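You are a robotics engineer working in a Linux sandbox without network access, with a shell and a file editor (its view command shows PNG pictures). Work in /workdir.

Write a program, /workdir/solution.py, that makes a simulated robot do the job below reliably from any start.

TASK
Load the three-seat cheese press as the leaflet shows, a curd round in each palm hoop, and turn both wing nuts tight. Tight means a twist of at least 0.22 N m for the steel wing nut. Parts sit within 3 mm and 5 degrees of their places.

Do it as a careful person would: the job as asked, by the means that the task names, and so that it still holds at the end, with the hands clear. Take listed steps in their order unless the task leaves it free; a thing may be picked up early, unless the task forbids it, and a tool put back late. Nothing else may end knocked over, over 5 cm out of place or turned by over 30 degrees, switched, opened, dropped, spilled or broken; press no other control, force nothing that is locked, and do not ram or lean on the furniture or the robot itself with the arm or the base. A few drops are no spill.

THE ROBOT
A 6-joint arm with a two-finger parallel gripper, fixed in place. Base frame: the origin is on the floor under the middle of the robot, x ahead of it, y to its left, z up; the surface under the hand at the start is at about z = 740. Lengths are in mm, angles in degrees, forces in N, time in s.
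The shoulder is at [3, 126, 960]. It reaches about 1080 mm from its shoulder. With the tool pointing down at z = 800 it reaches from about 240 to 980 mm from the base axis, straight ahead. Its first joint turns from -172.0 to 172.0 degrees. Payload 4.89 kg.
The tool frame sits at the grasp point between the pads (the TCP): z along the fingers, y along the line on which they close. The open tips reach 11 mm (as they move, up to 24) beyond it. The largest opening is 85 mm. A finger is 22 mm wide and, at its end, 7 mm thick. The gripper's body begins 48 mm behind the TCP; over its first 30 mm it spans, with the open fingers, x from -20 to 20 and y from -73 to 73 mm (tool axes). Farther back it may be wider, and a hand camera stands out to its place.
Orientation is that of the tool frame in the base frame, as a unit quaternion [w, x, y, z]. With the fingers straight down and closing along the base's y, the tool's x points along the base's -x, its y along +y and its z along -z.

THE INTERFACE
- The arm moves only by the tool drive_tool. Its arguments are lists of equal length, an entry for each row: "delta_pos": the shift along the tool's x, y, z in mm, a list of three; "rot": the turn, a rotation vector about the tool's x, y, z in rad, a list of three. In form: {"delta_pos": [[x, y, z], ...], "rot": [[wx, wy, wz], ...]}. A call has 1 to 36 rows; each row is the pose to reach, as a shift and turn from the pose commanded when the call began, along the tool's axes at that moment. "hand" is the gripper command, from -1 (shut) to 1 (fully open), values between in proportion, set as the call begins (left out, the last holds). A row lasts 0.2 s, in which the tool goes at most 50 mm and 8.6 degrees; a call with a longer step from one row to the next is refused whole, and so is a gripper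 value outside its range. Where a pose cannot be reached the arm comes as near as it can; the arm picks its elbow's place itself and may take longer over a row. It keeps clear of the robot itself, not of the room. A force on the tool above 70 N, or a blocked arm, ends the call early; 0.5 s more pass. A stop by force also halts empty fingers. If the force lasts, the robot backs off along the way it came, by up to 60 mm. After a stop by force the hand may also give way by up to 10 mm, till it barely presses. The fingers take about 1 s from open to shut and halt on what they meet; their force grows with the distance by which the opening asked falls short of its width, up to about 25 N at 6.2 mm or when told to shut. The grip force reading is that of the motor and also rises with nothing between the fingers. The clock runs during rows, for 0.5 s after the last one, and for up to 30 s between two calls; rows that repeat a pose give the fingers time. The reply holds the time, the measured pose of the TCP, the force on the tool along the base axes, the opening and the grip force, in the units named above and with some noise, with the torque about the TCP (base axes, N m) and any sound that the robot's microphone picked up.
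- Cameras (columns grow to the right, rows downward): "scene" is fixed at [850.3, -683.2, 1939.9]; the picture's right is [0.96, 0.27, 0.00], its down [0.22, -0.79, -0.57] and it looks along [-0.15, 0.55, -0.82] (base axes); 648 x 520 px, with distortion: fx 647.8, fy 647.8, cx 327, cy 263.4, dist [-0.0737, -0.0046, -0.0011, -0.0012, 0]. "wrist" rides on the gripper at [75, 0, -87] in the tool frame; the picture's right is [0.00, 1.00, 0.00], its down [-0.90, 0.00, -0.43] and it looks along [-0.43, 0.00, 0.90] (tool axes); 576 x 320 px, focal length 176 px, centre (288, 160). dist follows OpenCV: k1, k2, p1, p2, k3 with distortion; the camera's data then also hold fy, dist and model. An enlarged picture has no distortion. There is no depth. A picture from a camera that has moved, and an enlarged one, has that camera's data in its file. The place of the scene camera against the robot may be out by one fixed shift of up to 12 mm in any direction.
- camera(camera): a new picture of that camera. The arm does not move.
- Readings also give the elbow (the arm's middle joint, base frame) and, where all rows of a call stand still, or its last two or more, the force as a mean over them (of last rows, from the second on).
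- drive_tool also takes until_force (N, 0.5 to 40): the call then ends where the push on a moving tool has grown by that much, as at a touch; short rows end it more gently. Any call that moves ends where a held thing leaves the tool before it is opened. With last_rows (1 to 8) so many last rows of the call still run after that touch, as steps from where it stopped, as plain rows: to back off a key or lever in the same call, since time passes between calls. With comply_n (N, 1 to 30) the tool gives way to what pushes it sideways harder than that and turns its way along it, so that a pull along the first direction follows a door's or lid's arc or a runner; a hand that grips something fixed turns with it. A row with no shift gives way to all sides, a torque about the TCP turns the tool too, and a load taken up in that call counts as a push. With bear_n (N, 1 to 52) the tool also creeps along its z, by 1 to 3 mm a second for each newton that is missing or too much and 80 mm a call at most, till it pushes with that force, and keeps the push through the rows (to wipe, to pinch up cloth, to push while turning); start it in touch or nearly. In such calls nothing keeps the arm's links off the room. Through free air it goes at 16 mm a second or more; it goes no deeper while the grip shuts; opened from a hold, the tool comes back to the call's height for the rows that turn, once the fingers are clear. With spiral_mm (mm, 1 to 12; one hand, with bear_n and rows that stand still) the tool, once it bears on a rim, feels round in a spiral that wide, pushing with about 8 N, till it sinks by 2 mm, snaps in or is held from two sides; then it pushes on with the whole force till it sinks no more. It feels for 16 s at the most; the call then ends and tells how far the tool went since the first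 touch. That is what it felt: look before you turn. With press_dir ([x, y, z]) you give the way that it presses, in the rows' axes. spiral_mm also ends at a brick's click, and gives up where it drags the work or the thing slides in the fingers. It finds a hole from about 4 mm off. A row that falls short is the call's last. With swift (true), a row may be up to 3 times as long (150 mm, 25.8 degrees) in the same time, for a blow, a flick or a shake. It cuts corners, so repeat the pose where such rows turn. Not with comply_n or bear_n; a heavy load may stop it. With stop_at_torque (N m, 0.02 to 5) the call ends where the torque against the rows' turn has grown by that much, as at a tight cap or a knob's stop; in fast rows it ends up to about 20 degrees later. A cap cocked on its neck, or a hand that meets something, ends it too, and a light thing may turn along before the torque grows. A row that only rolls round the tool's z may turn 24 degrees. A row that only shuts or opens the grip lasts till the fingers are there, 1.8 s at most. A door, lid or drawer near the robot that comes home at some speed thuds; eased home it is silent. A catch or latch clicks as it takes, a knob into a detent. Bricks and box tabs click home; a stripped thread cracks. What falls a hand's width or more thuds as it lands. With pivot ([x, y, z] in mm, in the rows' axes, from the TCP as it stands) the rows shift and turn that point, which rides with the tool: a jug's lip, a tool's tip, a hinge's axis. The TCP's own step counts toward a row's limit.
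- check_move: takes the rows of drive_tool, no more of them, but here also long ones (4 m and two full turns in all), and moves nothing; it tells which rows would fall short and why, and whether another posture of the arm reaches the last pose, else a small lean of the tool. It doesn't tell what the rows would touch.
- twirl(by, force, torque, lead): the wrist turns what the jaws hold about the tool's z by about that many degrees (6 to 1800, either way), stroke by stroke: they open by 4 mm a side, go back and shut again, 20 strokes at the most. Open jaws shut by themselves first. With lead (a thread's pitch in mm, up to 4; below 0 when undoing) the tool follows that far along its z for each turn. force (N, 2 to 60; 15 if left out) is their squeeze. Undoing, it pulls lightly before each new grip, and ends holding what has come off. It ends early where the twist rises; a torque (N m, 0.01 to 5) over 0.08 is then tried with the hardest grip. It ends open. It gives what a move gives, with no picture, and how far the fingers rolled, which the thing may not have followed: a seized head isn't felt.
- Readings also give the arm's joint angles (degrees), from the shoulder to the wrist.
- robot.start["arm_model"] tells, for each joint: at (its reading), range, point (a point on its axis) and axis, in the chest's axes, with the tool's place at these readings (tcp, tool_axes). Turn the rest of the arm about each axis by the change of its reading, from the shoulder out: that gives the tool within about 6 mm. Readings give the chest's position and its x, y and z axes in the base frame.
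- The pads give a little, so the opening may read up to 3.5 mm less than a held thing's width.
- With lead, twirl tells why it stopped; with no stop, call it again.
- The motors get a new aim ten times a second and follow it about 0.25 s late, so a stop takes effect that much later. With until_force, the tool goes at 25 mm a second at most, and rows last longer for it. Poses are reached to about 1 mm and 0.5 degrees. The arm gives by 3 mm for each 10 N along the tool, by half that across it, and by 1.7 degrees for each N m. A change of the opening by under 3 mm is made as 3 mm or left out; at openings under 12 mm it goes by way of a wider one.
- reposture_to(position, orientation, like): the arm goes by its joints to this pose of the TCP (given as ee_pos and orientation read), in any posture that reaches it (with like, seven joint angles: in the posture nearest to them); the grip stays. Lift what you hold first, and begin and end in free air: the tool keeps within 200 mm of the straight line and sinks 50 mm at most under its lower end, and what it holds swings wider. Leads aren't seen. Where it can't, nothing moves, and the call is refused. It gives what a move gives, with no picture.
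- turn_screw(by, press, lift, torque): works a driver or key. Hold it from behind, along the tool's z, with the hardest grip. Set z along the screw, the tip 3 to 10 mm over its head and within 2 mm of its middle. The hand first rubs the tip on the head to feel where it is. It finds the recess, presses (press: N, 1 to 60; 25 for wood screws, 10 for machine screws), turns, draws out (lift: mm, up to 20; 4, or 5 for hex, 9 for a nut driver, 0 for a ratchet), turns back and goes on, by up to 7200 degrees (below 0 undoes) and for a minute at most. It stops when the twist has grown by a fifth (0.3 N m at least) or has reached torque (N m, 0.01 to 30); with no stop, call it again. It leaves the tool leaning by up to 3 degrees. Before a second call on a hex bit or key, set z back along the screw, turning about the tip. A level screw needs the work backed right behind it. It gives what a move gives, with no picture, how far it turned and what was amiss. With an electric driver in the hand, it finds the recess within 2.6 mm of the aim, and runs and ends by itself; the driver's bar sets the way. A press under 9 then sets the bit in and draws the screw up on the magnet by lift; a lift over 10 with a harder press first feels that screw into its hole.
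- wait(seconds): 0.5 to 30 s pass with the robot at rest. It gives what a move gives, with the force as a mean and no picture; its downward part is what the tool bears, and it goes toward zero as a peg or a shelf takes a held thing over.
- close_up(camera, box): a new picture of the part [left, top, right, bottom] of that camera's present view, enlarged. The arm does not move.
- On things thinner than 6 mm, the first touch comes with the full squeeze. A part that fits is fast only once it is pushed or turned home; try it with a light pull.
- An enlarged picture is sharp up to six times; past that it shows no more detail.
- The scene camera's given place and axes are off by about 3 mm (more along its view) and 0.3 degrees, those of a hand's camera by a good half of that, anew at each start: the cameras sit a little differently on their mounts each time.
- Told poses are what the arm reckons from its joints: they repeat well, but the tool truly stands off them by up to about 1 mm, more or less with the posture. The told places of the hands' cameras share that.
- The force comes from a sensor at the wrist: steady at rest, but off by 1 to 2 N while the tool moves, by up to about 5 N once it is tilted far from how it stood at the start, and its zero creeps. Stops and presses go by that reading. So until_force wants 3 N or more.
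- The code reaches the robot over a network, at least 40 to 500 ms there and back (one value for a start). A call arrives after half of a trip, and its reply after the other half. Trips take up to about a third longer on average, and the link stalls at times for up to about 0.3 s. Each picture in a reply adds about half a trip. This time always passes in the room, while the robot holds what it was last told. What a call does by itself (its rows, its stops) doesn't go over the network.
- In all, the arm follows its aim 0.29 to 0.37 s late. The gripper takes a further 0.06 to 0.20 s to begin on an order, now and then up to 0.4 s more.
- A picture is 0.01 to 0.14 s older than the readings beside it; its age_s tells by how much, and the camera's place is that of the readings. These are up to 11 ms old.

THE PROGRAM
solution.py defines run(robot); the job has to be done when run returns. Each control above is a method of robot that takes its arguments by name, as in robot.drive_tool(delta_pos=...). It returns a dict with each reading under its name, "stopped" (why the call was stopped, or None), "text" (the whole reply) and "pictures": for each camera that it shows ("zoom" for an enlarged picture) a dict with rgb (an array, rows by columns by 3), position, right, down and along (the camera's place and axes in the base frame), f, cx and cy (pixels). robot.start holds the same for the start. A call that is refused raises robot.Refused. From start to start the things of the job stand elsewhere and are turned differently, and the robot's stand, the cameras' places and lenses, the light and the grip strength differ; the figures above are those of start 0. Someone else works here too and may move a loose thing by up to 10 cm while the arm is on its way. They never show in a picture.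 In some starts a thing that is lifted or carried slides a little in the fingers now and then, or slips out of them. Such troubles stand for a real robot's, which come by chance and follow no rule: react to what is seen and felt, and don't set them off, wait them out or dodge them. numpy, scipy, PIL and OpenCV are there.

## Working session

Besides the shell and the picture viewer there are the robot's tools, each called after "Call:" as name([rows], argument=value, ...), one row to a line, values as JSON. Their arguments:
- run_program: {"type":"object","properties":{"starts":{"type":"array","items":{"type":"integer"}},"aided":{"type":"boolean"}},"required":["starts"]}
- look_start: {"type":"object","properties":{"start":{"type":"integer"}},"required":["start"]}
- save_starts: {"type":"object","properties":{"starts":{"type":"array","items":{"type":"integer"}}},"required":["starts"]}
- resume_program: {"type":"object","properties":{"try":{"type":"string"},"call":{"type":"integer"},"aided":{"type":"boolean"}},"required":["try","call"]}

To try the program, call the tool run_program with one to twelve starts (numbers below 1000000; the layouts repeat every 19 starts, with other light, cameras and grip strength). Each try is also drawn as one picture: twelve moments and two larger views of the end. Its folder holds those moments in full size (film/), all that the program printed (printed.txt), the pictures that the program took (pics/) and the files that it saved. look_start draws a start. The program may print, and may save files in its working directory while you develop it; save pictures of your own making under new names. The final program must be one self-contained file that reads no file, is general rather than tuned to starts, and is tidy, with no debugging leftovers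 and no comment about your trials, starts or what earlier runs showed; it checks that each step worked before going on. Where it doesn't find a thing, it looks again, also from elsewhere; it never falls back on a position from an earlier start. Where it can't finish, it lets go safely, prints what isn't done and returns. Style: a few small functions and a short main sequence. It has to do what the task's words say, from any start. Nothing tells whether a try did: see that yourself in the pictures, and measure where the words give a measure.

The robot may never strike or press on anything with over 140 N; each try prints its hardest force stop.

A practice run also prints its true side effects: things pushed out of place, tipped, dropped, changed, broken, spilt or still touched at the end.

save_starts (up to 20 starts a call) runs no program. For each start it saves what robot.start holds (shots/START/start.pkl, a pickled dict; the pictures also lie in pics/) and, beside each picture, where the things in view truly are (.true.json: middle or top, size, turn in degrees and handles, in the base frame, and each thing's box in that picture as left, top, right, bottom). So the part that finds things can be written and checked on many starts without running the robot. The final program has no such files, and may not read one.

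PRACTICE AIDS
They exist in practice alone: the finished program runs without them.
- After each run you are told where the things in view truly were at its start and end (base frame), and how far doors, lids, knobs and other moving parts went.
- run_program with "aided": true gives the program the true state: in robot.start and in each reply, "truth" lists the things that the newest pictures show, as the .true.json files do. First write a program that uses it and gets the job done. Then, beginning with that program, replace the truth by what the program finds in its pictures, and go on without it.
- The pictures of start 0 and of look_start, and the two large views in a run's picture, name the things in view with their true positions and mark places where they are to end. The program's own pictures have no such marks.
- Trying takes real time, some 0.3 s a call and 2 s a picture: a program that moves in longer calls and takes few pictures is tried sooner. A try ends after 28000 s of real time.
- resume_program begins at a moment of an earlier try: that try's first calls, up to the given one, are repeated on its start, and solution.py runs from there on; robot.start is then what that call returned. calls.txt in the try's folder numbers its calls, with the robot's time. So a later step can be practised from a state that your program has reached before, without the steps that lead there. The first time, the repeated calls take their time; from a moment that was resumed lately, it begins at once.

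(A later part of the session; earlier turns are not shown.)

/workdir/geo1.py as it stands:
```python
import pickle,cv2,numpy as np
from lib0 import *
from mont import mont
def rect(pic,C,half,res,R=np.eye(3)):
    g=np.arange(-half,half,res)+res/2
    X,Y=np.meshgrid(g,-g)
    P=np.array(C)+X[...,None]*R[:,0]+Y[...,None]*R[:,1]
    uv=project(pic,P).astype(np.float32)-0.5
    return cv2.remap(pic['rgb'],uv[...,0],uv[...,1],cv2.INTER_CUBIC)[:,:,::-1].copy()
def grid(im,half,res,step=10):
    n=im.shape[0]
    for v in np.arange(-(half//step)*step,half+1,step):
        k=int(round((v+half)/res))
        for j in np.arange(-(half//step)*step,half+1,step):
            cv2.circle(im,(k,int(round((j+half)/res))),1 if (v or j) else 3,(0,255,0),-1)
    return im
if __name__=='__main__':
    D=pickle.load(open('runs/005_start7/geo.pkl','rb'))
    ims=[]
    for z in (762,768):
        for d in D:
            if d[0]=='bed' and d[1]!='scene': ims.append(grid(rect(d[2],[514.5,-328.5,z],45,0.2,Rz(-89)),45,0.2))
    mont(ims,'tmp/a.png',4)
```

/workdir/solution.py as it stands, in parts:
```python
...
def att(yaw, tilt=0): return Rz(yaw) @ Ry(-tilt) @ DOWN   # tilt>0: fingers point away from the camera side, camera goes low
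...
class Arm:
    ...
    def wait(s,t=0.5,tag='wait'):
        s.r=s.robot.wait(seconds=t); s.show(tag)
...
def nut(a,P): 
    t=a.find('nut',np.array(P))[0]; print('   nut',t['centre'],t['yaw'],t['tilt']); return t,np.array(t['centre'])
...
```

```bash
cd /workdir; cat mont.py; python3 mont.py tmp/m.png 3 0.8 $(for n in 1 2 3 4 5 8; do ls shots/$n/pics/*scene.png; done); cat geo2.py | head -80
```

```text
import sys,cv2,numpy as np
def mont(files,out,cols=3,scale=1.0,label=True):
    ims=[cv2.imread(f) if isinstance(f,str) else f for f in files]
    H=max(i.shape[0] for i in ims);W=max(i.shape[1] for i in ims)
    rows=(len(ims)+cols-1)//cols
    M=np.zeros((rows*H,cols*W,3),np.uint8)
    for k,i in enumerate(ims):
        i=i.copy()
        if label and isinstance(files[k],str): cv2.putText(i,files[k].split('/')[-1][:-4],(4,14),0,0.5,(0,255,255),1)
        M[k//cols*H:k//cols*H+i.shape[0],k%cols*W:k%cols*W+i.shape[1]]=i
    if scale!=1: M=cv2.resize(M,None,fx=scale,fy=scale,interpolation=cv2.INTER_AREA if scale<1 else cv2.INTER_CUBIC)
    cv2.imwrite(out,M)
if __name__=='__main__':
    mont(sys.argv[4:],sys.argv[1],int(sys.argv[2]),float(sys.argv[3]))
import pickle,cv2,numpy as np
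from lib1 import *
from mont import mont
from geo1 import rect,grid
from scipy.optimize import least_squares
D=pickle.load(open('runs/006_start7/geo.pkl','rb'))
def corr(pic,c):
    A=np.stack([pic['right'],pic['down'],pic['along']],1); u,_,vt=np.linalg.svd(A); A=u@vt
    B=A@Rot.from_rotvec(np.radians(c[3:6])).as_matrix()
    return dict(pic,position=pic['position']+A@c[:3],right=B[:,0],down=B[:,1],along=B[:,2])
def petals(r0,r1,rm,w,sp):
    P=[];N=[]
    for s in (-1,0,1):
        for k in range(6):
            poly=np.array([[r0,0,0],[rm,-w,0],[r1,0,0],[rm,w,0]])@Rz(60*k).T+[s*sp,0,0]
            for i in range(4):
                a,b=poly[i],poly[(i+1)%4]; t=(b-a)/np.linalg.norm(b-a)
                for f in ((.5,.65,.8) if i in(0,2) else (.2,.35,.5)): P.append(a+f*(b-a)); N.append(np.cross(t,UP))
    return np.array(P),np.array(N)
def search(pic,P,N,reach):
    g=cv2.GaussianBlur(pic['rgb'].astype(np.float32).mean(2),(0,0),0.8)
    uv=project(pic,P); T=np.cross(UP,N); t=project(pic,P+.1*T)-uv; n=np.stack([t[:,1],-t[:,0]],1); n/=np.linalg.norm(n,axis=1)[:,None]
    n*=np.sign(((project(pic,P+.1*N)-uv)*n).sum(1))[:,None]
    s=np.arange(-reach,reach+.01,.25)
    q=(uv[:,None]+s[None,:,None]*n[:,None]-.5).astype(np.float32)
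    v=cv2.remap(g,q[...,0],q[...,1],cv2.INTER_CUBIC); d=v[:,4:]-v[:,:-4]; k=d.argmax(1)
    ok=(k>0)&(k<d.shape[1]-1)&(d.max(1)>3)
    return uv+s[2:-2][k][:,None]*n,n,ok
if __name__=='__main__':
    V=[d[2] for d in D if d[0]=='bed']
    x=np.array([514,-328,760,-89, 2,22.8,11.3,3,76.5, 0,0,0,0,0,0.])
    def model(x): 
        P,N=petals(*x[4:9]); R=Rz(x[3]); return P@R.T+x[:3],N@R.T
    for reach in (6,4,3,2,2):
        M=[search(corr(v,x[9:]),*model(x),reach) for v in V]
        def res(x):
            P,_=model(x); return np.concatenate([((project(corr(v,x[9:]),P)-m)*n).sum(1)[ok] for v,(m,n,ok) in zip(V,M)])
        s=least_squares(res,x,loss='soft_l1',f_scale=.4); x=s.x; print(reach,x,np.median(abs(s.fun)),len(s.fun))
    np.save('tmp/cal7.npy',x)
    for v,(m,n,ok) in zip(V,M):
        P,_=model(x); c=corr(v,x[9:])
        r=least_squares(lambda d:((project(c,(P-x[:3])@Rz(d[3]).T+x[:3]+d[:3])-m)*n).sum(1)[ok],np.zeros(4),loss='soft_l1',f_scale=.4)
        r2=least_squares(lambda d:((project(c,(P-x[:3])@Rz(d[2]).T+x[:3]+[d[0],d[1],0])-m)*n).sum(1)[ok],np.zeros(3),loss='soft_l1',f_scale=.4)
        print(r.x,r2.x,np.median(abs(r.fun)),ok.sum())
    mont([corr(d[2],x[9:])['rgb'][:,:,::-1] for d in D if d[0]!='bed'],'tmp/a.png',4,0.85)
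```

View /workdir/tmp/m.png

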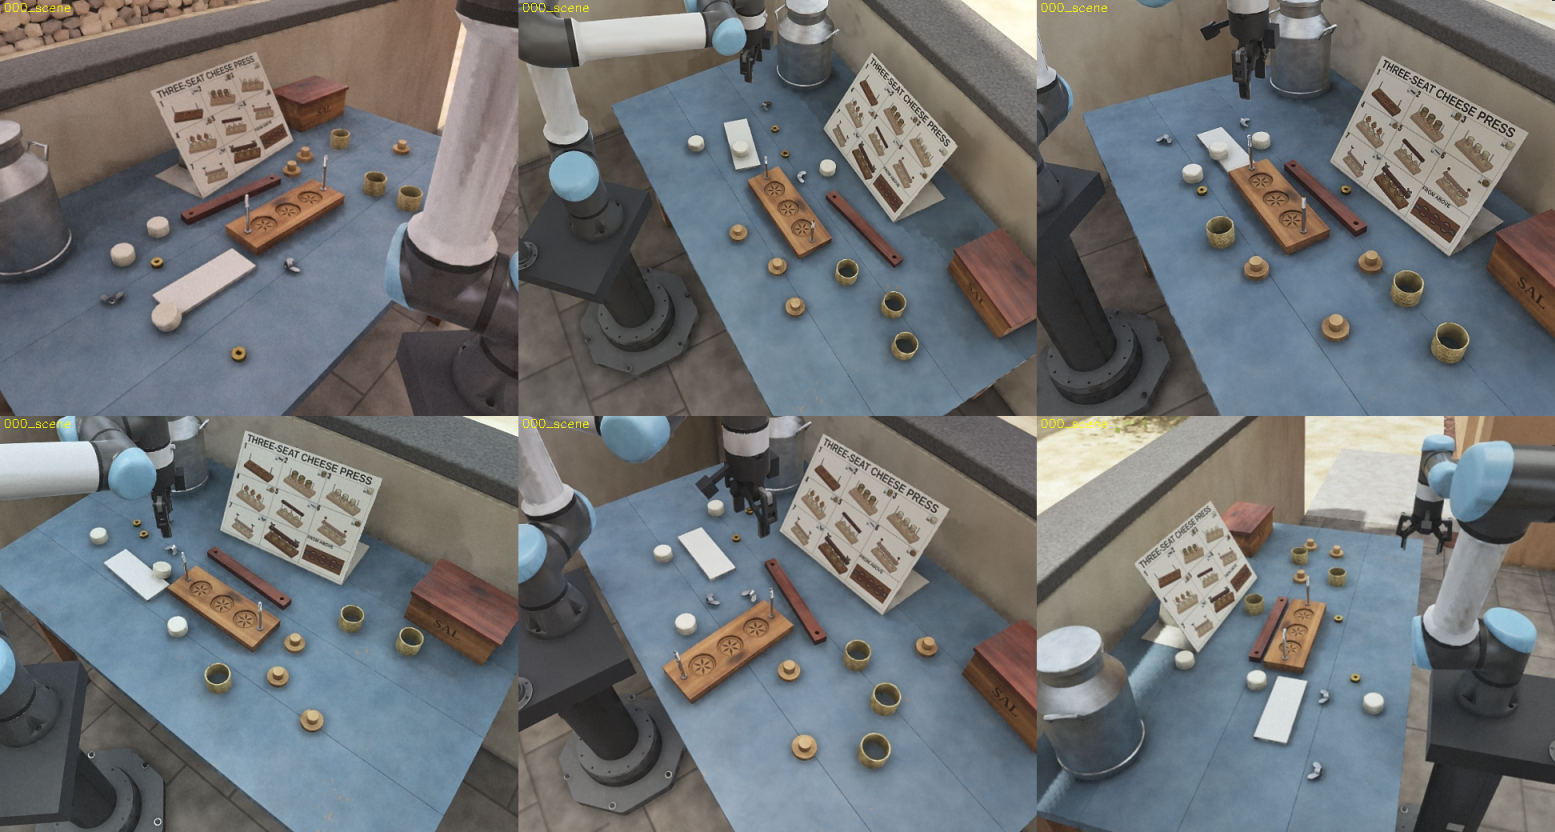

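```bash
cd /workdir; python3 mont.py tmp/m.png 2 1.2 $(for n in 1 2 3 7 8 18; do ls shots/$n/pics/*wrist.png; done)
```

```text
(no output)
```

View /workdir/tmp/m.png

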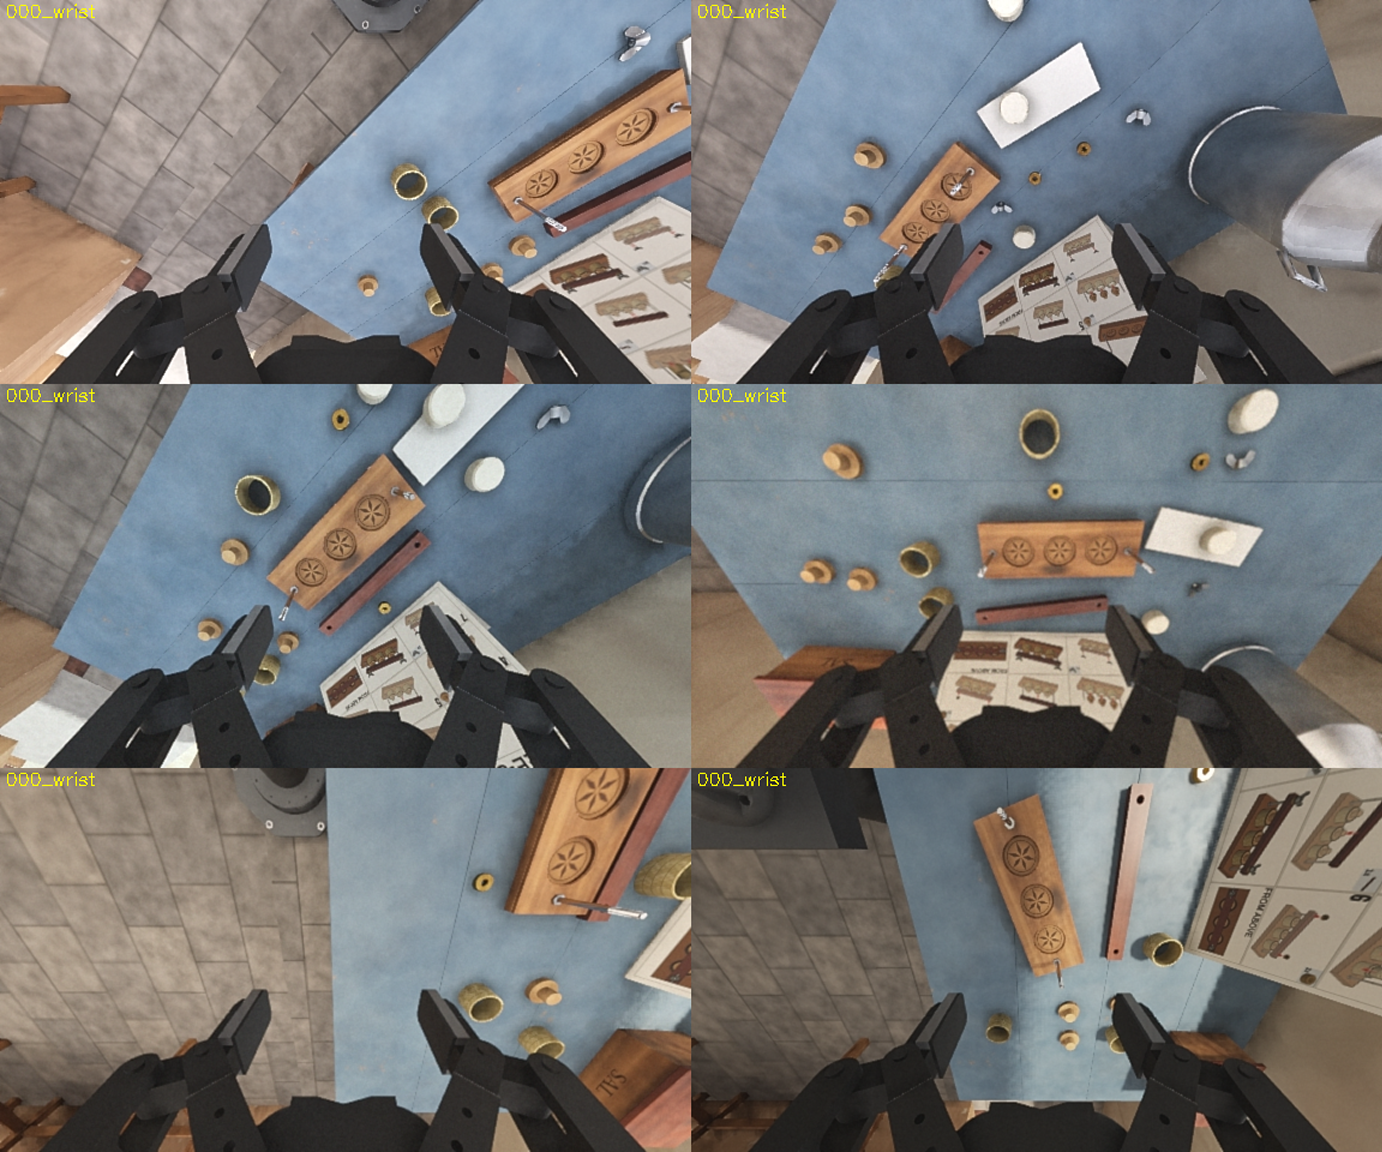

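```bash
mkdir -p /workdir/src; cd /workdir/src; cat > a_geom.py <<'EOF'
"""Loads the three-seat cheese press and tightens its wing nuts. Units: mm, degrees, N."""
from collections import namedtuple
from dataclasses import dataclass

import cv2
import numpy as np
from scipy import ndimage
from scipy.spatial.transform import Rotation

TABLE = 740.0
CRUISE = TABLE + 205
SEATS = (-80.0, 0.0, 80.0)
STUDS = (-130.0, 130.0)
STUD_TOP = 129.3
UP = np.array([0.0, 0.0, 1.0])


class Trouble(Exception):
    """A step that could not be brought off."""


# ---------------------------------------------------------------- poses (4 x 4 matrices)

def shift(x=0.0, y=0.0, z=0.0):
    pose = np.eye(4)
    pose[:3, 3] = x, y, z
    return pose


def spin(axis, degrees):
    pose = np.eye(4)
    pose[:3, :3] = Rotation.from_euler(axis, degrees, degrees=True).as_matrix()
    return pose


def moved(pose, points):
    return np.asarray(points, float) @ pose[:3, :3].T + pose[:3, 3]


def turn_between(a, b):
    return Rotation.from_matrix(a[:3, :3].T @ b[:3, :3]).as_rotvec()


def heading(vector):
    return np.degrees(np.arctan2(vector[1], vector[0]))


def tilt_of(pose):
    return np.degrees(np.arccos(np.clip(pose[2, 2], -1, 1)))


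def apart(a, b):
    return np.hypot(*(a[:2, 3] - b[:2, 3]))


def raised(pose, by):
    return shift(z=by) @ pose


def at_height(pose, z):
    return raised(pose, z - pose[2, 3])


DOWN = spin('y', 180)
inverse = np.linalg.inv


def attitude(yaw, lean=0.0):
    """Fingers down with the camera behind as seen along yaw; a lean swings the tips forward."""
    return spin('z', yaw) @ spin('y', -lean) @ DOWN


def tip(opening):
    """How far the fingertips reach beyond the TCP."""
    return np.sqrt(57.15 ** 2 - (opening / 2 - 4.9) ** 2) - 32.0

EOF
cat > b_arm.py <<'EOF'

# ---------------------------------------------------------------- the arm

class Arm:
    """Straight moves, long moves and the gripper, in the base frame."""
    SIDE, WRIST, OFFSET = 127.0, 242.0, 100.0

    def __init__(self, robot):
        self.robot = robot
        self.hub = np.add(robot.start['chest position'], robot.start['arm_model']['point'][0])
        self.note(robot.start)

    def note(self, reply):
        self.reply = reply
        self.pose = shift(*reply['ee_pos'])
        self.pose[:3, :3] = Rotation.from_quat(np.roll(reply['orientation'], -1)).as_matrix()
        self.opening = reply['grip_width']
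        return reply

    def posture(self, pose):
        """A pose as swing, wrist radius, TCP height, pitch, roll and turn of the last joint."""
        wrist = pose[:3, 3] - self.WRIST * pose[:3, 2] - self.hub
        out = np.sqrt(max(wrist[0] ** 2 + wrist[1] ** 2 - self.SIDE ** 2, 1.0))
        swing = (heading(wrist) - heading((out, self.SIDE)) + 180) % 360 - 180
        hand = Rotation.from_matrix((spin('z', -swing) @ pose @ DOWN)[:3, :3])
        return np.r_[swing, out, pose[2, 3], hand.as_euler('YXZ', degrees=True)]

    def pose_of(self, posture):
        swing, out, z, *hand = posture
        pose = shift(*self.hub) @ spin('z', swing) @ shift(out, self.SIDE) @ spin('YXZ', hand) @ DOWN
        return at_height(pose @ shift(z=self.WRIST), z)

    def reaches(self, pose):
        swing, out, z, pitch, _, roll = self.posture(pose)
        rise = z - self.WRIST * pose[2, 2] - self.hub[2] + self.OFFSET * np.sin(np.radians(pitch))
        span = np.hypot(out - self.OFFSET * np.cos(np.radians(pitch)), rise)
        return 185 < span < 806 and out > 200 and abs(swing) < 160 and abs(roll) < 171

    def drive(self, poses, **options):
        """Runs through the poses; returns why the robot stopped early, if it did."""
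        for first in range(0, len(poses), 36):
            rows = poses[first:first + 36]
            self.note(self.robot.drive_tool(
                delta_pos=[(inverse(self.pose) @ row)[:3, 3].tolist() for row in rows],
                rot=[turn_between(self.pose, row).tolist() for row in rows], **options))
            trace('drive', self, rows[-1], options)
            if self.reply['stopped']:
                break
        return self.reply['stopped']

    @staticmethod
    def line(start, end, step=45.0, turn=8.0):
        way, rotation = end[:3, 3] - start[:3, 3], turn_between(start, end)
        count = int(max(np.linalg.norm(way) / step, np.degrees(np.linalg.norm(rotation)) / turn)) + 1
        poses = [shift(*(way * k / count)) @ start for k in range(1, count + 1)]
        for k, pose in enumerate(poses, 1):
            pose[:3, :3] = start[:3, :3] @ Rotation.from_rotvec(rotation * k / count).as_matrix()
        return poses

    def go(self, pose, step=45.0, turn=8.0, **options):
        return self.drive(self.line(self.pose, pose, step, turn), **options)

    def settle(self, pose):
        """Goes to a pose in free air and takes out what the first move left over."""
        for _ in range(3):
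            self.go(pose)
            if np.linalg.norm((self.pose - pose)[:3, 3]) < 0.6 and np.linalg.norm(turn_between(self.pose, pose)) < 0.008:
                break

    def travel(self, pose, height=CRUISE, opening=None):
        """Rises, draws in, swings round, reaches out and sinks, so as to pass the tall things at the back."""
        start, end = self.posture(self.pose), self.posture(pose)
        stations = [start, start.copy(), end.copy(), end]
        stations[1][2] = stations[2][2] = max(height, end[2])
        if apart(self.pose, pose) > 150 or np.abs(end - start)[3:].max() > 30:
            inner = [station.copy() for station in stations[1:3]]
            for station in inner:
                station[1] = np.clip(station[1], 330, 560)
            stations[2:2] = inner
        poses = [self.pose]
        for a, b in zip(stations, stations[1:]):
            fine = [self.pose_of(a + (b - a) * f) for f in np.linspace(0, 1, 41)]
            length = sum(max(np.linalg.norm((q - p)[:3, 3]) / 46, np.linalg.norm(turn_between(p, q)) / 0.14)
                         for p, q in zip(fine, fine[1:]))
            for f in np.linspace(0, 1, int(np.ceil(length - 0.02)) + 1)[1:]:
                poses += self.line(poses[-1], self.pose_of(a + (b - a) * f), 49, 8.5)
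        options = {} if opening is None else {'hand': opening / 42.5 - 1}
        return self.drive(poses[1:] + [pose], **options)

    def grip(self, opening):
        self.drive([self.pose] * 2, hand=opening / 42.5 - 1)

    def lower(self, pose, slow_at, force=3.0):
        """Sinks to a pose, creeping near the given heights; tells whether something was touched."""
        heights = [self.pose[2, 3]]
        while heights[-1] > pose[2, 3]:
            near = min(abs(heights[-1] - 1 - z) for z in slow_at)
            heights.append(max(heights[-1] - np.clip(near / 2, 1.2, 5.0), pose[2, 3]))
        return bool(self.drive([at_height(pose, z) for z in heights[1:] or heights], until_force=force))

EOF
cat > c_plan.py <<'EOF'

# ---------------------------------------------------------------- parts, and room for the hand

Kind = namedtuple('Kind', 'half round height width opening squeeze tips floor')
KINDS = {
    'bed': Kind((152, 55), 0, 28, None, None, None, None, None),
    'board': Kind((105, 40), 0, 10, None, None, None, None, None),
    'hoop': Kind((0, 0), 29.5, 44, 59, 80, 0, 22, 2),
    'curd': Kind((0, 0), 25, 30, 50, 72, 47.6, 18, 13),
    'follower': Kind((0, 0), 25.5, 36, 26, 48, 0, 18, 16),
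    'beam': Kind((150, 16), 0, 20, 32, 48, 0, 4, 2),
    'collar': Kind((0, 0), 13, 12, 26, 46, 0, 2.5, 1.5),
    'nut': Kind((13, 0), 10, 25, 4.5, 26, 0, 15, 15),
}
LYING_NUT = Kind((10, 0), 14, 20, 46, 60, 0, 1.5, 1.5)


@dataclass(eq=False)
class Part:
    """A thing and its pose: origin in the middle of its base, z along its axis."""
    name: str
    pose: np.ndarray
    loaded: bool = False

    @property
    def lying(self):
        return tilt_of(self.pose) > 45

    @property
    def kind(self):
        return LYING_NUT if self.lying and self.name == 'nut' else KINDS[self.name]

    @property
    def middle(self):
        return self.pose @ shift(z=KINDS[self.name].height / 2)

    def gap(self, points):
        """Distance of points from the upright prism that holds the part."""
        kind, middle = self.kind, self.middle
        local = moved(inverse(shift(*middle[:3, 3]) @ spin('z', heading(middle[:, 0]))), points)
        beside = np.hypot(*np.maximum(np.abs(local[:, :2]) - kind.half, 0).T) - kind.round
        gap = np.maximum(beside, local[:, 2] - kind.height / 2)
        if self.name == 'bed':
            stud = np.hypot(np.abs(local[:, 0]) - STUDS[1], local[:, 1]) - 10
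            gap = np.minimum(gap, np.maximum(stud, points[:, 2] - TABLE - STUD_TOP))
        return gap


def hand_points(opening):
    """Points on the outside of the fingers, and of the hand behind them, in the tool frame."""
    end, pad = tip(opening), opening / 2
    fingers = [(x, side * (pad + y), end - back) for x in (-11, 0, 11) for side in (-1, 1)
               for y, back in ((0, 0), (7, 0), (9, 18), (22, 37))]
    body = [(x, y, z) for x, z in ((-20, -48), (20, -48), (-25, -80), (25, -80)) for y in np.linspace(-73, 73, 9)]
    body += [(x, y, z) for x in (-67, -45, 60, 80, 97) for y in (-20, 0, 20) for z in (-82, -120)]
    body += [(r * np.cos(a), r * np.sin(a), z) for r, z in ((42, -95), (45, -160), (62, -215), (62, -290))
             for a in np.arange(12) * np.pi / 6]
    return np.array(fingers), np.array(body)

EOF
cat > t_truth.py <<'EOF'

import pickle
LOG = []
NAMES = {'bed':'bed','board':'board','hoop':'hoop','curd':'curd','follower':'follower','beam':'beam','collar':'collar','nut':'nut'}
def trace(tag, arm, goal, options):
    r=arm.reply
    extra={k:v for k,v in r.items() if k not in ('stopped','text','time_s','ee_pos','orientation','wrist_force','wrist_torque','grip_width','grip_force','joint angles','elbow','chest position','chest axes','truth','pictures','mean force','arm_model') and not k.startswith(('joints allow','stopped in'))}
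    e=(arm.pose-goal)[:3,3]
    print(f"    t={r['time_s']} p={r['ee_pos']} e={np.round(e,1).tolist()} F={r['wrist_force']} T={r['wrist_torque']} w={r['grip_width']} gf={r['grip_force']} q6={r['joint angles'][6]} {options or ''} {(r['stopped'] or '')[:90]} {extra or ''}")
def truth_parts(truth, arm=None):
    out=[]
    for t in truth:
        name=[k for k in NAMES if k in t['name']]
        if not name: continue
        name=name[0]; h={'bed':130}.get(name,KINDS[name].height)
        tilt=t['tilt']
        pose=shift(*t['centre'])@spin('z',t['yaw'])@spin('x',tilt if name=='nut' and tilt>45 else 0)@shift(z=-h/2)
        if tilt<3 and abs(pose[2,3]-TABLE)<1: pose[2,3]=TABLE
        p=Part(name,pose); p.tilt=tilt; out.append(p)
    return out

MOUNT = shift(75, 0, -87) @ np.array([[0, -.9026, -.4305, 0], [1, 0, 0, 0], [0, -.4305, .9026, 0], [0, 0, 0, 1]])
class Eye:
    def __init__(self, arm):
        self.arm=arm; self.f=arm.robot.start['pictures']['wrist']['f']
    def keep(self, tag, reply, pic):
        p={k:v for k,v in pic.items() if k!='rgb'}; p['png']=cv2.imencode('.png',pic['rgb'][:,:,::-1])[1]
        LOG.append(dict(tag=tag,pic=p,pose=self.arm.pose.copy(),opening=self.arm.opening,truth=reply.get('truth'),time=reply['time_s']))
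        return truth_parts(reply.get('truth') or [])
    def box(self, tag, box):
        r=self.arm.robot.close_up(camera='wrist',box=[int(round(b)) for b in box]); return self.keep(tag,r,r['pictures']['zoom'])
    def wide(self, tag, camera='wrist'):
        r=self.arm.robot.camera(camera=camera); return self.keep(tag,r,r['pictures'][camera])
    def zoom(self, tag, points, margin):
        q=moved(inverse(self.arm.pose@MOUNT),points); q[:,2]=np.maximum(q[:,2],20)
        uv=q[:,:2]/q[:,2:]*self.f+(288,160); m=margin*self.f/q[:,2:]
        lo,hi=np.clip((uv-m).min(0),0,(480,266)),np.clip((uv+m).max(0),(96,54),(576,320))
        return self.box(tag,[*lo,*hi])

def corners(part):
    k=part.kind
    return moved(part.middle,[(a*k.half[0],b*k.half[1],0) for a in (-1,1) for b in (-1,1)])

class Sight:
    def __init__(self, arm):
        self.arm=arm; self.eye=Eye(arm); self.parts=[]
    def merge(self, seen):
        for p in seen:
            if not any(q.name==p.name and apart(q.middle,p.middle)<25 for q in self.parts): self.parts.append(p)
    def survey(self):
        arm=self.arm
        self.merge(self.eye.wide('scene','scene'))
        bed=[p for p in self.parts if p.name=='bed'][0]
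        az=[heading(p.pose[:2,3]-arm.hub[:2]) for p in self.parts]
        for a in np.arange(min(az)-5,max(az)+22,20):
            pose=shift(*arm.hub[:2],1150)@spin('z',a)@shift(560,75)@attitude(-90,-8)
            arm.travel(pose,height=1150,opening=85) if abs(arm.pose[2,3]-1150)>10 else arm.go(pose)
            self.merge(self.eye.box('survey',[121,0,455,185]))
        self.bed=bed
        for turn in (-135,-45,45,135):
            a=heading(bed.pose[:2,3]-arm.hub[:2])
            pose=shift(*bed.pose[:2,3],CRUISE)@attitude(a-14+turn)@shift(-20)
            arm.travel(pose) if turn==-135 else arm.go(pose)
            self.eye.zoom('calib',corners(bed),15)
    def look(self, part, tag, margin):
        seen=[p for p in self.eye.zoom(tag+' '+part.name,corners(part),part.kind.round+margin) if p.name==part.name and apart(p.middle,part.middle)<margin+5]
        if not seen: return False
        best=min(seen,key=lambda p:apart(p.middle,part.middle)); part.pose=best.pose; part.tilt=best.tilt
        return True
    def search(self, part):
        seen=self.eye.wide('search')+self.eye.wide('scene','scene')
        others=[q for q in self.parts if q is not part and q.name==part.name]
        seen=[p for p in seen if p.name==part.name and all(apart(p.middle,q.middle)>15 for q in others)]
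        if not seen: return False
        best=min(seen,key=lambda p:apart(p.middle,part.middle)); print('  FOUND elsewhere',part.name,np.round(best.pose[:3,3]),'tilt',best.tilt,'was',np.round(part.pose[:3,3])); part.pose=best.pose; part.tilt=best.tilt
        return True
    def in_hand(self, part, hold):
        part.pose=self.arm.pose@hold; was=part.pose.copy()
        if not self.look(part,'held',15): return None
        d=(inverse(self.arm.pose)@part.pose)[:3,3]-hold[:3,3]
        print('  held',part.name,'off',np.round(d,1),'tilt',part.tilt,'expected tilt',round(tilt_of(was)), 'SLID' if np.linalg.norm(d)>1.8 and part.tilt<5 else '')
        part.pose=was
        if np.linalg.norm(d)>1.5 and tilt_of(was)<3: return shift(d[0],0,d[2])@hold
        return hold
    def tall_gap(self, points):
        out=np.hypot(*(points[:,:2]-self.arm.hub[:2]).T)
        return np.full(len(points),99.)
def dump():
    pickle.dump(LOG,open('log.pkl','wb'))
EOF
cat > e_job.py <<'EOF'

# ---------------------------------------------------------------- the job

class Job:
    def __init__(self, robot):
        self.arm = Arm(robot)
        self.sight = Sight(self.arm)

    def room(self, pose, opening, ignore=None):
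        """The least distance between the hand at a pose and anything else, or far below 0 out of reach."""
        if not (self.arm.reaches(pose) and self.arm.reaches(at_height(pose, CRUISE))):
            return -999.0
        fingers, body = (moved(pose, points) for points in hand_points(opening))
        points = np.vstack([fingers, body])
        gaps = [part.gap(points).min() for part in self.sight.parts
                if part is not ignore and apart(part.pose, pose) < 450]
        return min(gaps + [self.sight.tall_gap(points).min()])

    def grasp_pose(self, part, yaw, lean):
        kind = part.kind
        spot = moved(part.pose, (0, 0, 19.5)) if part.lying else part.pose[:3, 3]
        base = TABLE if part.lying else part.pose[2, 3]
        edge = 11 * np.clip(lean / 45, -1, 1)
        lift = max(kind.tips, kind.floor + (11 - abs(edge)) * abs(np.sin(np.radians(lean))))
        return shift(*spot[:2], base + lift) @ attitude(yaw, lean) @ shift(-edge, 0, -tip(kind.width))

    def yaws(self, part):
        if part.lying:
            return heading(part.pose[:, 2]) + np.array([0, 180])
        if part.name in ('beam', 'nut'):
            return heading(part.pose[:, 0]) + np.array([0, 180])
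        return np.arange(0, 360, 15)

    def choose_grasp(self, part):
        outward = heading(part.pose[:2, 3] - self.arm.hub[:2])
        options = []
        for yaw in self.yaws(part):
            for lean in (0, 10, -10, 20, -20, 30, -30, 40, -45):
                room = self.room(self.grasp_pose(part, yaw, lean), part.kind.opening, part)
                score = min(room, 12) - (5 + abs(lean) / 20 if lean else 0) + np.cos(np.radians(yaw - outward))
                if part.lying and lean == -45 and abs(yaw - heading(part.pose[:, 2])) < 1:
                    score += 12
                options.append((score, room, yaw, lean))
        score, room, yaw, lean = max(options)
        print('  grasp', part.name, np.round(part.pose[:3, 3]), 'room', round(room), 'yaw', round(yaw), 'lean', lean, 'tilt', getattr(part,'tilt',None))
        if room < -50:
            raise Trouble(f'the {part.name} is out of reach')
        return yaw, lean

    def take(self, part):
        """Looks, closes in, looks again and grips. Returns the part's pose in the tool frame, or None."""
        arm, kind = self.arm, part.kind
        yaw, lean = self.choose_grasp(part)
        arm.travel(at_height(self.grasp_pose(part, yaw, lean), CRUISE), opening=kind.opening)
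        for tag, margin in (('far', 35), ('near', 15)):
            was = part.pose
            if not self.sight.look(part, tag, margin):
                arm.go(at_height(arm.pose, CRUISE))
                if not self.sight.search(part):
                    raise Trouble(f'a {part.name} is lost')
                return None
            if apart(was, part.pose) > 12:
                return None
            if len(self.yaws(part)) == 2:
                yaw = max(self.yaws(part), key=lambda y: np.cos(np.radians(y - yaw)))
            pose = self.grasp_pose(part, yaw, lean)
            if tag == 'far':
                arm.go(raised(pose, kind.height - kind.tips + 12))
        arm.go(at_height(pose, arm.pose[2, 3]))
        if arm.lower(pose, [pose[2, 3]], force=4) and arm.pose[2, 3] > pose[2, 3] + 2:
            arm.go(raised(arm.pose, 60))
            return None
        arm.grip(kind.squeeze)
        hold = inverse(arm.pose) @ part.pose
        hold[1, 3] = 0
        if abs(arm.opening - kind.width) > 4:
            print('  BAD WIDTH')
            arm.grip(kind.opening)
            arm.go(raised(arm.pose, 60))
            return None
        return hold

    def free_spot(self, part, hold, rest):
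        """Tool pose that puts the part down in the open, where it can be taken from straight above."""
        options = []
        for swing in np.arange(-40, 41, 8) + heading(part.pose[:2, 3] - self.arm.hub[:2]):
            for out in range(380, 700, 40):
                spot = shift(*self.arm.hub[:2], TABLE) @ spin('z', swing) @ shift(out)
                ground = spot[None, :3, 3]
                clear = min(other.gap(ground)[0] for other in self.sight.parts if other is not part)
                inside = min(apart(spot, other.pose) for other in self.sight.parts if other is not part)
                options.append((min(clear, 90) - apart(spot, part.pose) / 30 - max(inside-130,0), swing, spot))
        options.sort(key=lambda option: -option[0])
        poses = []
        for score, swing, spot in options[:10]:
            for turn in range(-90, 91, 30):
                pose = spot @ rest @ inverse(hold)
                pose = spot @ spin('z', turn + swing - heading(pose[:, 1]) + 90) @ inverse(spot) @ pose
                poses.append((score + 5 * min(self.room(pose, part.kind.opening, part), 20) - abs(turn) / 20, pose))
        return max(poses, key=lambda option: option[0])[1]

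    def set_aside(self, part, hold):
        arm = self.arm
        rest = at_height(part.pose, part.pose[2, 3] - TABLE if part.lying else 0)
        rest[:2, 3] = 0
        lean = np.degrees(np.arcsin(arm.pose[:3, 2] @ np.cross(UP, -arm.pose[:3, 1])))
        if part.lying and arm.pose[:2, 2] @ part.pose[:2, 2] < -0.6:
            rest = spin('x', 13) @ shift(z=0)
            rest = raised(rest, 2.3)
        pose = self.free_spot(part, hold, rest)
        print('  aside', np.round((pose @ hold)[:3, 3]), 'tilt', round(tilt_of(pose @ hold)))
        opening = part.kind.opening
        arm.travel(raised(pose, 25))
        self.sight.in_hand(part, hold)
        arm.lower(raised(pose, -6), [pose[2, 3]])
        part.pose = arm.pose @ hold
        if not part.lying:
            part.pose = shift(*part.pose[:2, 3], TABLE) @ spin('z', heading(part.pose[:, 0]))
        arm.grip(opening)

    def fetch(self, part):
        for _ in range(8):
            hold = self.take(part)
            if hold is None:
                continue
            if hold[2, 2] < -0.995 and not getattr(part, 'tilt', 0) > 5:
                return hold
            self.set_aside(part, hold)
        raise Trouble(f'a {part.name} could not be picked up')

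    def load(self, name, along, rim, floor, release=None):
        arm, sight = self.arm, self.sight
        for _ in range(4):
            loose = [part for part in sight.parts if part.name == name and not part.loaded]
            part = min(loose, key=lambda part: apart(part.pose, arm.pose))
            print(name, along)
            hold = self.fetch(part)
            square = spin('z', heading(inverse(hold)[:, 0])) if name not in ('beam', 'nut') else np.eye(4)
            def goal(turn):
                return sight.bed.pose @ shift(along, 0, floor) @ spin('z', turn) @ inverse(square) @ inverse(hold)
            def merit(turn):
                pose = raised(goal(turn), (release or floor) - floor)
                if name == 'nut':
                    return -abs(arm.posture(pose)[5] - 150)
                return min(self.room(pose, part.kind.width + 12, part), 10) - abs(arm.posture(pose)[5] - arm.posture(arm.pose)[5]) / 100
            turn = max(range(0, 360, 10) if name == 'nut' else (0, 180), key=merit)
            arm.travel(at_height(goal(turn), CRUISE))
            if not sight.look(sight.bed, 'over', 15):
                sight.search(sight.bed)
            new = sight.in_hand(part, hold)
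            if new is None or arm.opening < part.kind.width - 4:
                print('  LOST', name)
                sight.search(part)
                continue
            hold = new
            pose = goal(turn)
            arm.settle(raised(pose, rim - floor + 5))
            sight.in_hand(part, hold)
            touched = arm.lower(raised(pose, (release or floor - 3) - floor), [pose[2, 3], pose[2, 3] + rim - floor], force=4)
            high = arm.pose[2, 3] - pose[2, 3] + floor - (release or floor)
            print('  placed', name, 'touched', touched, 'high', round(high, 1))
            if high > 2.5:
                print('  STUCK')
                arm.drive([arm.pose] * 3, bear_n=6, spiral_mm=4)
                print(arm.reply['text'][-400:])
            part.pose, part.loaded = sight.bed.pose @ shift(along, 0, floor), True
            if name == 'nut':
                self.run_down(part, hold)
            arm.grip(min(part.kind.width + 16, 85))
            arm.go(at_height(arm.pose, CRUISE))
            sight.look(part, 'done', 15)
            print('  now', np.round((inverse(sight.bed.pose) @ part.pose)[:3, 3], 1), part.tilt)
            return part
        raise Trouble(f'a {name} is not in place')

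    def run_down(self, nut, hold):
        arm = self.arm
        for stroke in range(12):
            axis = shift(*nut.pose[:2, 3], 0)
            sweep = arm.posture(arm.pose)[5] + 170
            rows = [axis @ spin('z', -a) @ inverse(axis) @ arm.pose for a in np.linspace(0, sweep, int(sweep / 8) + 2)[1:]]
            rows = [arm.pose @ spin('z', a) for a in np.linspace(0, sweep, int(sweep / 15) + 2)[1:]]
            stopped = arm.drive(rows, bear_n=3, stop_at_torque=0.15)
            self.sight.look(nut, 'turn', 15)
            print('  stroke', stroke, np.round(nut.pose[:3, 3]), 'bed', np.round(self.sight.bed.pose[:3, 3]))
            if stopped:
                arm.note(arm.robot.wait(seconds=0.5)); trace('wait', arm, arm.pose, {})
                for k in range(3):
                    arm.drive([arm.pose @ spin('z', a) for a in np.arange(1, 31) * 1.5], stop_at_torque=0.1)
                    arm.note(arm.robot.wait(seconds=0.5)); trace('wait', arm, arm.pose, {})
                    if abs(arm.reply['wrist_torque'][2]) > 0.33:
                        break
                return
            arm.grip(58)
            arm.drive([shift(*(nut.pose - arm.pose)[:2, 3]) @ arm.pose @ spin('z', -a) for a in np.linspace(0, 340, 17)[1:]])
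            arm.grip(0)


def run(robot):
    np.set_printoptions(suppress=True)
    job = Job(robot)
    try:
        job.sight.survey()
        for seat in SEATS:
            job.load('hoop', seat, 28, 21)
        for seat in SEATS:
            job.load('curd', seat, 65, 21, release=49)
        for seat in SEATS:
            job.load('follower', seat, 65, 51)
        job.load('beam', 0, STUD_TOP, 87)
        for stud in STUDS:
            job.load('collar', stud, STUD_TOP, 107)
        for stud in STUDS:
            job.load('nut', stud, STUD_TOP, 125.6)
    except Trouble as trouble:
        print('Not done:', trouble)
    finally:
        dump()
EOF
cat a_geom.py b_arm.py c_plan.py t_truth.py e_job.py > ../solution.py; cd ..; python3 - <<'EOF'
import pickle, numpy as np
import solution as S
class R: pass
r=R(); r.start=pickle.load(open('shots/7/start.pkl','rb'))
a=S.Arm(r); print(a.posture(a.pose), r.start['joint angles'], np.abs(a.pose_of(a.posture(a.pose))-a.pose).max(), a.reaches(a.pose))
print(S.attitude(30,20)[:3,:3]); import lib1; print(lib1.att(30,20)); print(S.tip(46), lib1.tip(46))
EOF
```

```text
[-5.68815803e+01  5.30467200e+02  1.06620000e+03 -6.36110936e-15
  0.00000000e+00  5.68815803e+01] [-57.6, 5.9, 0.0, 95.0, 101.0, 90.0, -57.6] 1.1368683772161603e-13 True
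[[-0.81379768 -0.5         0.29619813]
 [-0.46984631  0.8660254   0.17101007]
 [-0.34202014  0.         -0.93969262]]
[[-0.81 -0.5   0.3 ]
 [-0.47  0.87  0.17]
 [-0.34  0.   -0.94]]
22.20804829543303 22.20804829543303
```

```bash
cd /workdir/src; sed -i 's/= 127.0, 242.0, 100.0/= 133.7, 242.0, 100.0/' b_arm.py; cat a_geom.py b_arm.py c_plan.py t_truth.py e_job.py > ../solution.py
```

```text
(no output)
```

Call:
run_program(starts=[7], aided=true)

```text
start 7: the program crashed; ended at 0 s after 1 calls; force stops 0; side effects: none; picture: runs/010_start7/film.png
truly, at the start (base frame, mm): three-seat press bed middle [514.0, -328.0, 805.0], turned -89.0 degrees; plaited palm hoop middle [325.0, -369.0, 762.0], turned 128.0 degrees; fresh curd round middle [493.0, -30.0, 765.0], turned -149.0 degrees; beech follower middle [361.0, -699.0, 758.0], turned 66.0 degrees; plaited palm hoop middle [636.0, -592.0, 762.0], turned 151.0 degrees; fresh curd round middle [691.0, -95.0, 755.0], turned -6.0 degrees; beech follower middle [565.0, -832.0, 758.0], turned -178.0 degrees; plaited palm hoop middle [532.0, -604.0, 762.0], turned 146.0 degrees; fresh curd round middle [293.0, -42.0, 755.0], turned -94.0 degrees; beech follower middle [583.0, -746.0, 758.0], turned -137.0 degrees; dark press beam middle [660.0, -363.0, 750.0], turned -82.0 degrees; brass collar middle [407.0, -340.0, 746.0], turned 80.0 degrees; brass collar middle [360.0, -94.0, 746.0], turned 161.0 degrees; steel wing nut middle [357.0, -28.0, 747.0], turned -82.0 degrees; steel wing nut middle [608.0, -16.0, 747.0], turned 135.0 degrees; press leaflet middle [829.0, -370.0, 873.0], turned -91.0 degrees
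truly, at the end (base frame, mm): three-seat press bed middle [514.0, -328.0, 805.0], turned -89.0 degrees; plaited palm hoop middle [325.0, -369.0, 762.0], turned 128.0 degrees; fresh curd round middle [493.0, -30.0, 765.0], turned -149.0 degrees; beech follower middle [361.0, -699.0, 758.0], turned 66.0 degrees; plaited palm hoop middle [636.0, -592.0, 762.0], turned 151.0 degrees; fresh curd round middle [691.0, -95.0, 755.0], turned -6.0 degrees; beech follower middle [565.0, -832.0, 758.0], turned -178.0 degrees; plaited palm hoop middle [532.0, -604.0, 762.0], turned 146.0 degrees; fresh curd round middle [293.0, -42.0, 755.0], turned -94.0 degrees; beech follower middle [583.0, -746.0, 758.0], turned -137.0 degrees; dark press beam middle [660.0, -363.0, 750.0], turned -82.0 degrees; brass collar middle [407.0, -340.0, 746.0], turned 80.0 degrees; brass collar middle [360.0, -94.0, 746.0], turned 161.0 degrees; steel wing nut middle [357.0, -28.0, 747.0], turned -82.0 degrees; steel wing nut middle [608.0, -16.0, 747.0], turned 135.0 degrees; press leaflet middle [829.0, -370.0, 873.0], turned -91.0 degrees
Traceback (most recent call last):
  File "solution.py", line 527, in run
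    job.sight.survey()
    ~~~~~~~~~~~~~~~~^^
  File "solution.py", line 287, in survey
    self.merge(self.eye.wide('scene','scene'))
               ~~~~~~~~~~~~~^^^^^^^^^^^^^^^^^
  File "solution.py", line 268, in wide
    r=self.arm.robot.camera(camera=camera); return self.keep(tag,r,r['pictures'][camera])
                                                   ~~~~~~~~~^^^^^^^^^^^^^^^^^^^^^^^^^^^^^
  File "solution.py", line 263, in keep
    LOG.append(dict(tag=tag,pic=p,pose=self.arm.pose.copy(),opening=self.arm.opening,truth=reply.get('truth'),time=reply['time_s']))
                                                                                                                   ~~~~~^^^^^^^^^^
KeyError: 'time_s'
```

```bash
cd /workdir/src; sed -i "s/time=reply\['time_s'\]/time=self.arm.reply['time_s']/" t_truth.py; cat a_geom.py b_arm.py c_plan.py t_truth.py e_job.py > ../solution.py
```

```text
(no output)
```

Call:
run_program(starts=[7], aided=true)

```text
start 7: the program ran to its end; ended at 293 s after 186 calls; force stops 0; side effects: none; picture: runs/011_start7/film.png
truly, at the start (base frame, mm): three-seat press bed middle [514.0, -328.0, 805.0], turned -89.0 degrees; plaited palm hoop middle [325.0, -369.0, 762.0], turned 128.0 degrees; fresh curd round middle [493.0, -30.0, 765.0], turned -149.0 degrees; beech follower middle [361.0, -699.0, 758.0], turned 66.0 degrees; plaited palm hoop middle [636.0, -592.0, 762.0], turned 151.0 degrees; fresh curd round middle [691.0, -95.0, 755.0], turned -6.0 degrees; beech follower middle [565.0, -832.0, 758.0], turned -178.0 degrees; plaited palm hoop middle [532.0, -604.0, 762.0], turned 146.0 degrees; fresh curd round middle [293.0, -42.0, 755.0], turned -94.0 degrees; beech follower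 middle [583.0, -746.0, 758.0], turned -137.0 degrees; dark press beam middle [660.0, -363.0, 750.0], turned -82.0 degrees; brass collar middle [407.0, -340.0, 746.0], turned 80.0 degrees; brass collar middle [360.0, -94.0, 746.0], turned 161.0 degrees; steel wing nut middle [357.0, -28.0, 747.0], turned -82.0 degrees; steel wing nut middle [608.0, -16.0, 747.0], turned 135.0 degrees; press leaflet middle [829.0, -370.0, 873.0], turned -91.0 degrees
truly, at the end (base frame, mm): three-seat press bed middle [514.0, -328.0, 805.0], turned -89.0 degrees; plaited palm hoop middle [512.0, -249.0, 783.0], turned 99.0 degrees; fresh curd round middle [491.0, -12.0, 774.0], turned -151.0 degrees; beech follower middle [361.0, -699.0, 758.0], turned 66.0 degrees; plaited palm hoop middle [516.0, -408.0, 783.0], turned 107.0 degrees; fresh curd round middle [511.0, -249.0, 776.0], turned -80.0 degrees; beech follower middle [565.0, -832.0, 758.0], turned -178.0 degrees; plaited palm hoop middle [514.0, -328.0, 783.0], turned 102.0 degrees; fresh curd round middle [293.0, -42.0, 755.0], turned -94.0 degrees; beech follower middle [583.0, -746.0, 758.0], turned -137.0 degrees; dark press beam middle [660.0, -363.0, 750.0], turned -82.0 degrees; brass collar middle [407.0, -340.0, 746.0], turned 80.0 degrees; brass collar middle [360.0, -94.0, 746.0], turned 161.0 degrees; steel wing nut middle [357.0, -28.0, 747.0], turned -82.0 degrees; steel wing nut middle [608.0, -16.0, 747.0], turned 135.0 degrees; white draining board middle [493.0, -45.0, 745.0], turned -101.0 degrees
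n 0 tilt 91
    t=259.4 p=[479.9, -11.3, 945.0] e=[-1.1, 0.2, 0.0] F=[-0.5, -0.4, -0.4] T=[0.06, -0.07, -0.02] w=72.1 gf=0.0 q6=-20.0 {'hand': 0.6941176470588235}  
    t=261.2 p=[491.9, -11.7, 822.5] e=[0.9, 0.3, 0.0] F=[0.3, 0.0, 0.8] T=[0.0, 0.04, 0.0] w=72.1 gf=0.0 q6=-19.5   
    t=262.6 p=[490.9, -12.6, 822.5] e=[-0.1, -0.6, 0.0] F=[0.4, -0.4, 1.1] T=[0.06, 0.06, 0.0] w=72.1 gf=0.0 q6=-20.1   
    t=265.1 p=[490.2, -12.0, 798.9] e=[-0.8, 0.0, 0.4] F=[0.0, -0.4, 0.2] T=[0.05, 0.01, -0.01] w=72.1 gf=0.0 q6=-19.3 {'until_force': 4}  
    t=266.7 p=[490.2, -12.0, 798.9] e=[0.0, 0.0, 0.0] F=[0.0, -0.4, 0.4] T=[0.06, 0.01, -0.01] w=47.9 gf=0.0 q6=-19.3 {'hand': 0.1200000000000001}  
  aside [480. -12. 740.] tilt 0
    t=269.7 p=[479.7, -11.4, 804.4] e=[0.6, 0.0, -0.5] F=[-0.6, -0.8, 0.6] T=[0.12, -0.07, -0.01] w=47.9 gf=0.0 q6=-19.0   
  held curd off [-10.6  -0.4   5.4] tilt 91 expected tilt 0 
    t=273.3 p=[479.3, -11.1, 774.4] e=[0.2, 0.3, 0.5] F=[0.0, -0.1, -0.1] T=[0.03, 0.01, 0.0] w=47.9 gf=0.0 q6=-17.9 {'until_force': 3.0}  
    t=275.0 p=[479.2, -11.1, 774.4] e=[-0.1, 0.0, 0.0] F=[-0.3, -0.6, 0.1] T=[0.09, -0.04, 0.0] w=72.1 gf=0.1 q6=-17.9 {'hand': 0.6941176470588235}  
  grasp curd [480. -12. 740.] room 87 yaw 0 lean 0 tilt 91
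    t=277.3 p=[479.8, -12.6, 944.8] e=[-0.4, -1.0, -0.2] F=[-0.7, -1.1, 0.1] T=[0.15, -0.09, 0.0] w=72.1 gf=0.0 q6=-20.5 {'hand': 0.6941176470588235}  
    t=279.1 p=[491.4, -12.2, 822.5] e=[0.4, -0.2, 0.0] F=[-0.4, -0.5, 0.4] T=[0.07, -0.04, -0.01] w=72.1 gf=0.1 q6=-19.7   
    t=280.5 p=[491.2, -12.2, 822.4] e=[0.2, -0.2, -0.1] F=[-0.2, -0.7, 0.1] T=[0.1, -0.03, -0.02] w=72.1 gf=0.0 q6=-19.7   
    t=283.0 p=[490.5, -11.4, 798.4] e=[-0.5, 0.6, -0.1] F=[-0.1, -0.4, -0.1] T=[0.05, 0.0, 0.0] w=72.1 gf=0.1 q6=-19.7 {'until_force': 4}  
    t=284.9 p=[490.5, -11.4, 798.4] e=[0.0, 0.0, 0.0] F=[-0.1, -0.7, -0.2] T=[0.09, -0.01, -0.01] w=47.9 gf=0.1 q6=-19.7 {'hand': 0.1200000000000001}  
  aside [480. -12. 740.] tilt 0
    t=287.9 p=[479.8, -12.2, 804.5] e=[0.4, -0.5, 0.1] F=[-0.3, -0.8, 0.2] T=[0.11, -0.04, -0.01] w=47.9 gf=0.1 q6=-18.6   
  held curd off [-10.9   0.7   6.1] tilt 91 expected tilt 0 
    t=291.5 p=[479.6, -11.9, 773.3] e=[0.2, -0.2, -0.1] F=[-0.3, -0.4, 0.1] T=[0.06, -0.05, 0.0] w=47.9 gf=0.1 q6=-18.9 {'until_force': 3.0}  
    t=293.1 p=[479.5, -11.9, 773.3] e=[-0.1, 0.0, 0.0] F=[-0.6, -0.5, 0.5] T=[0.08, -0.09, 0.0] w=72.1 gf=0.0 q6=-18.9 {'hand': 0.6941176470588235}  
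Not done: a curd could not be picked up
```

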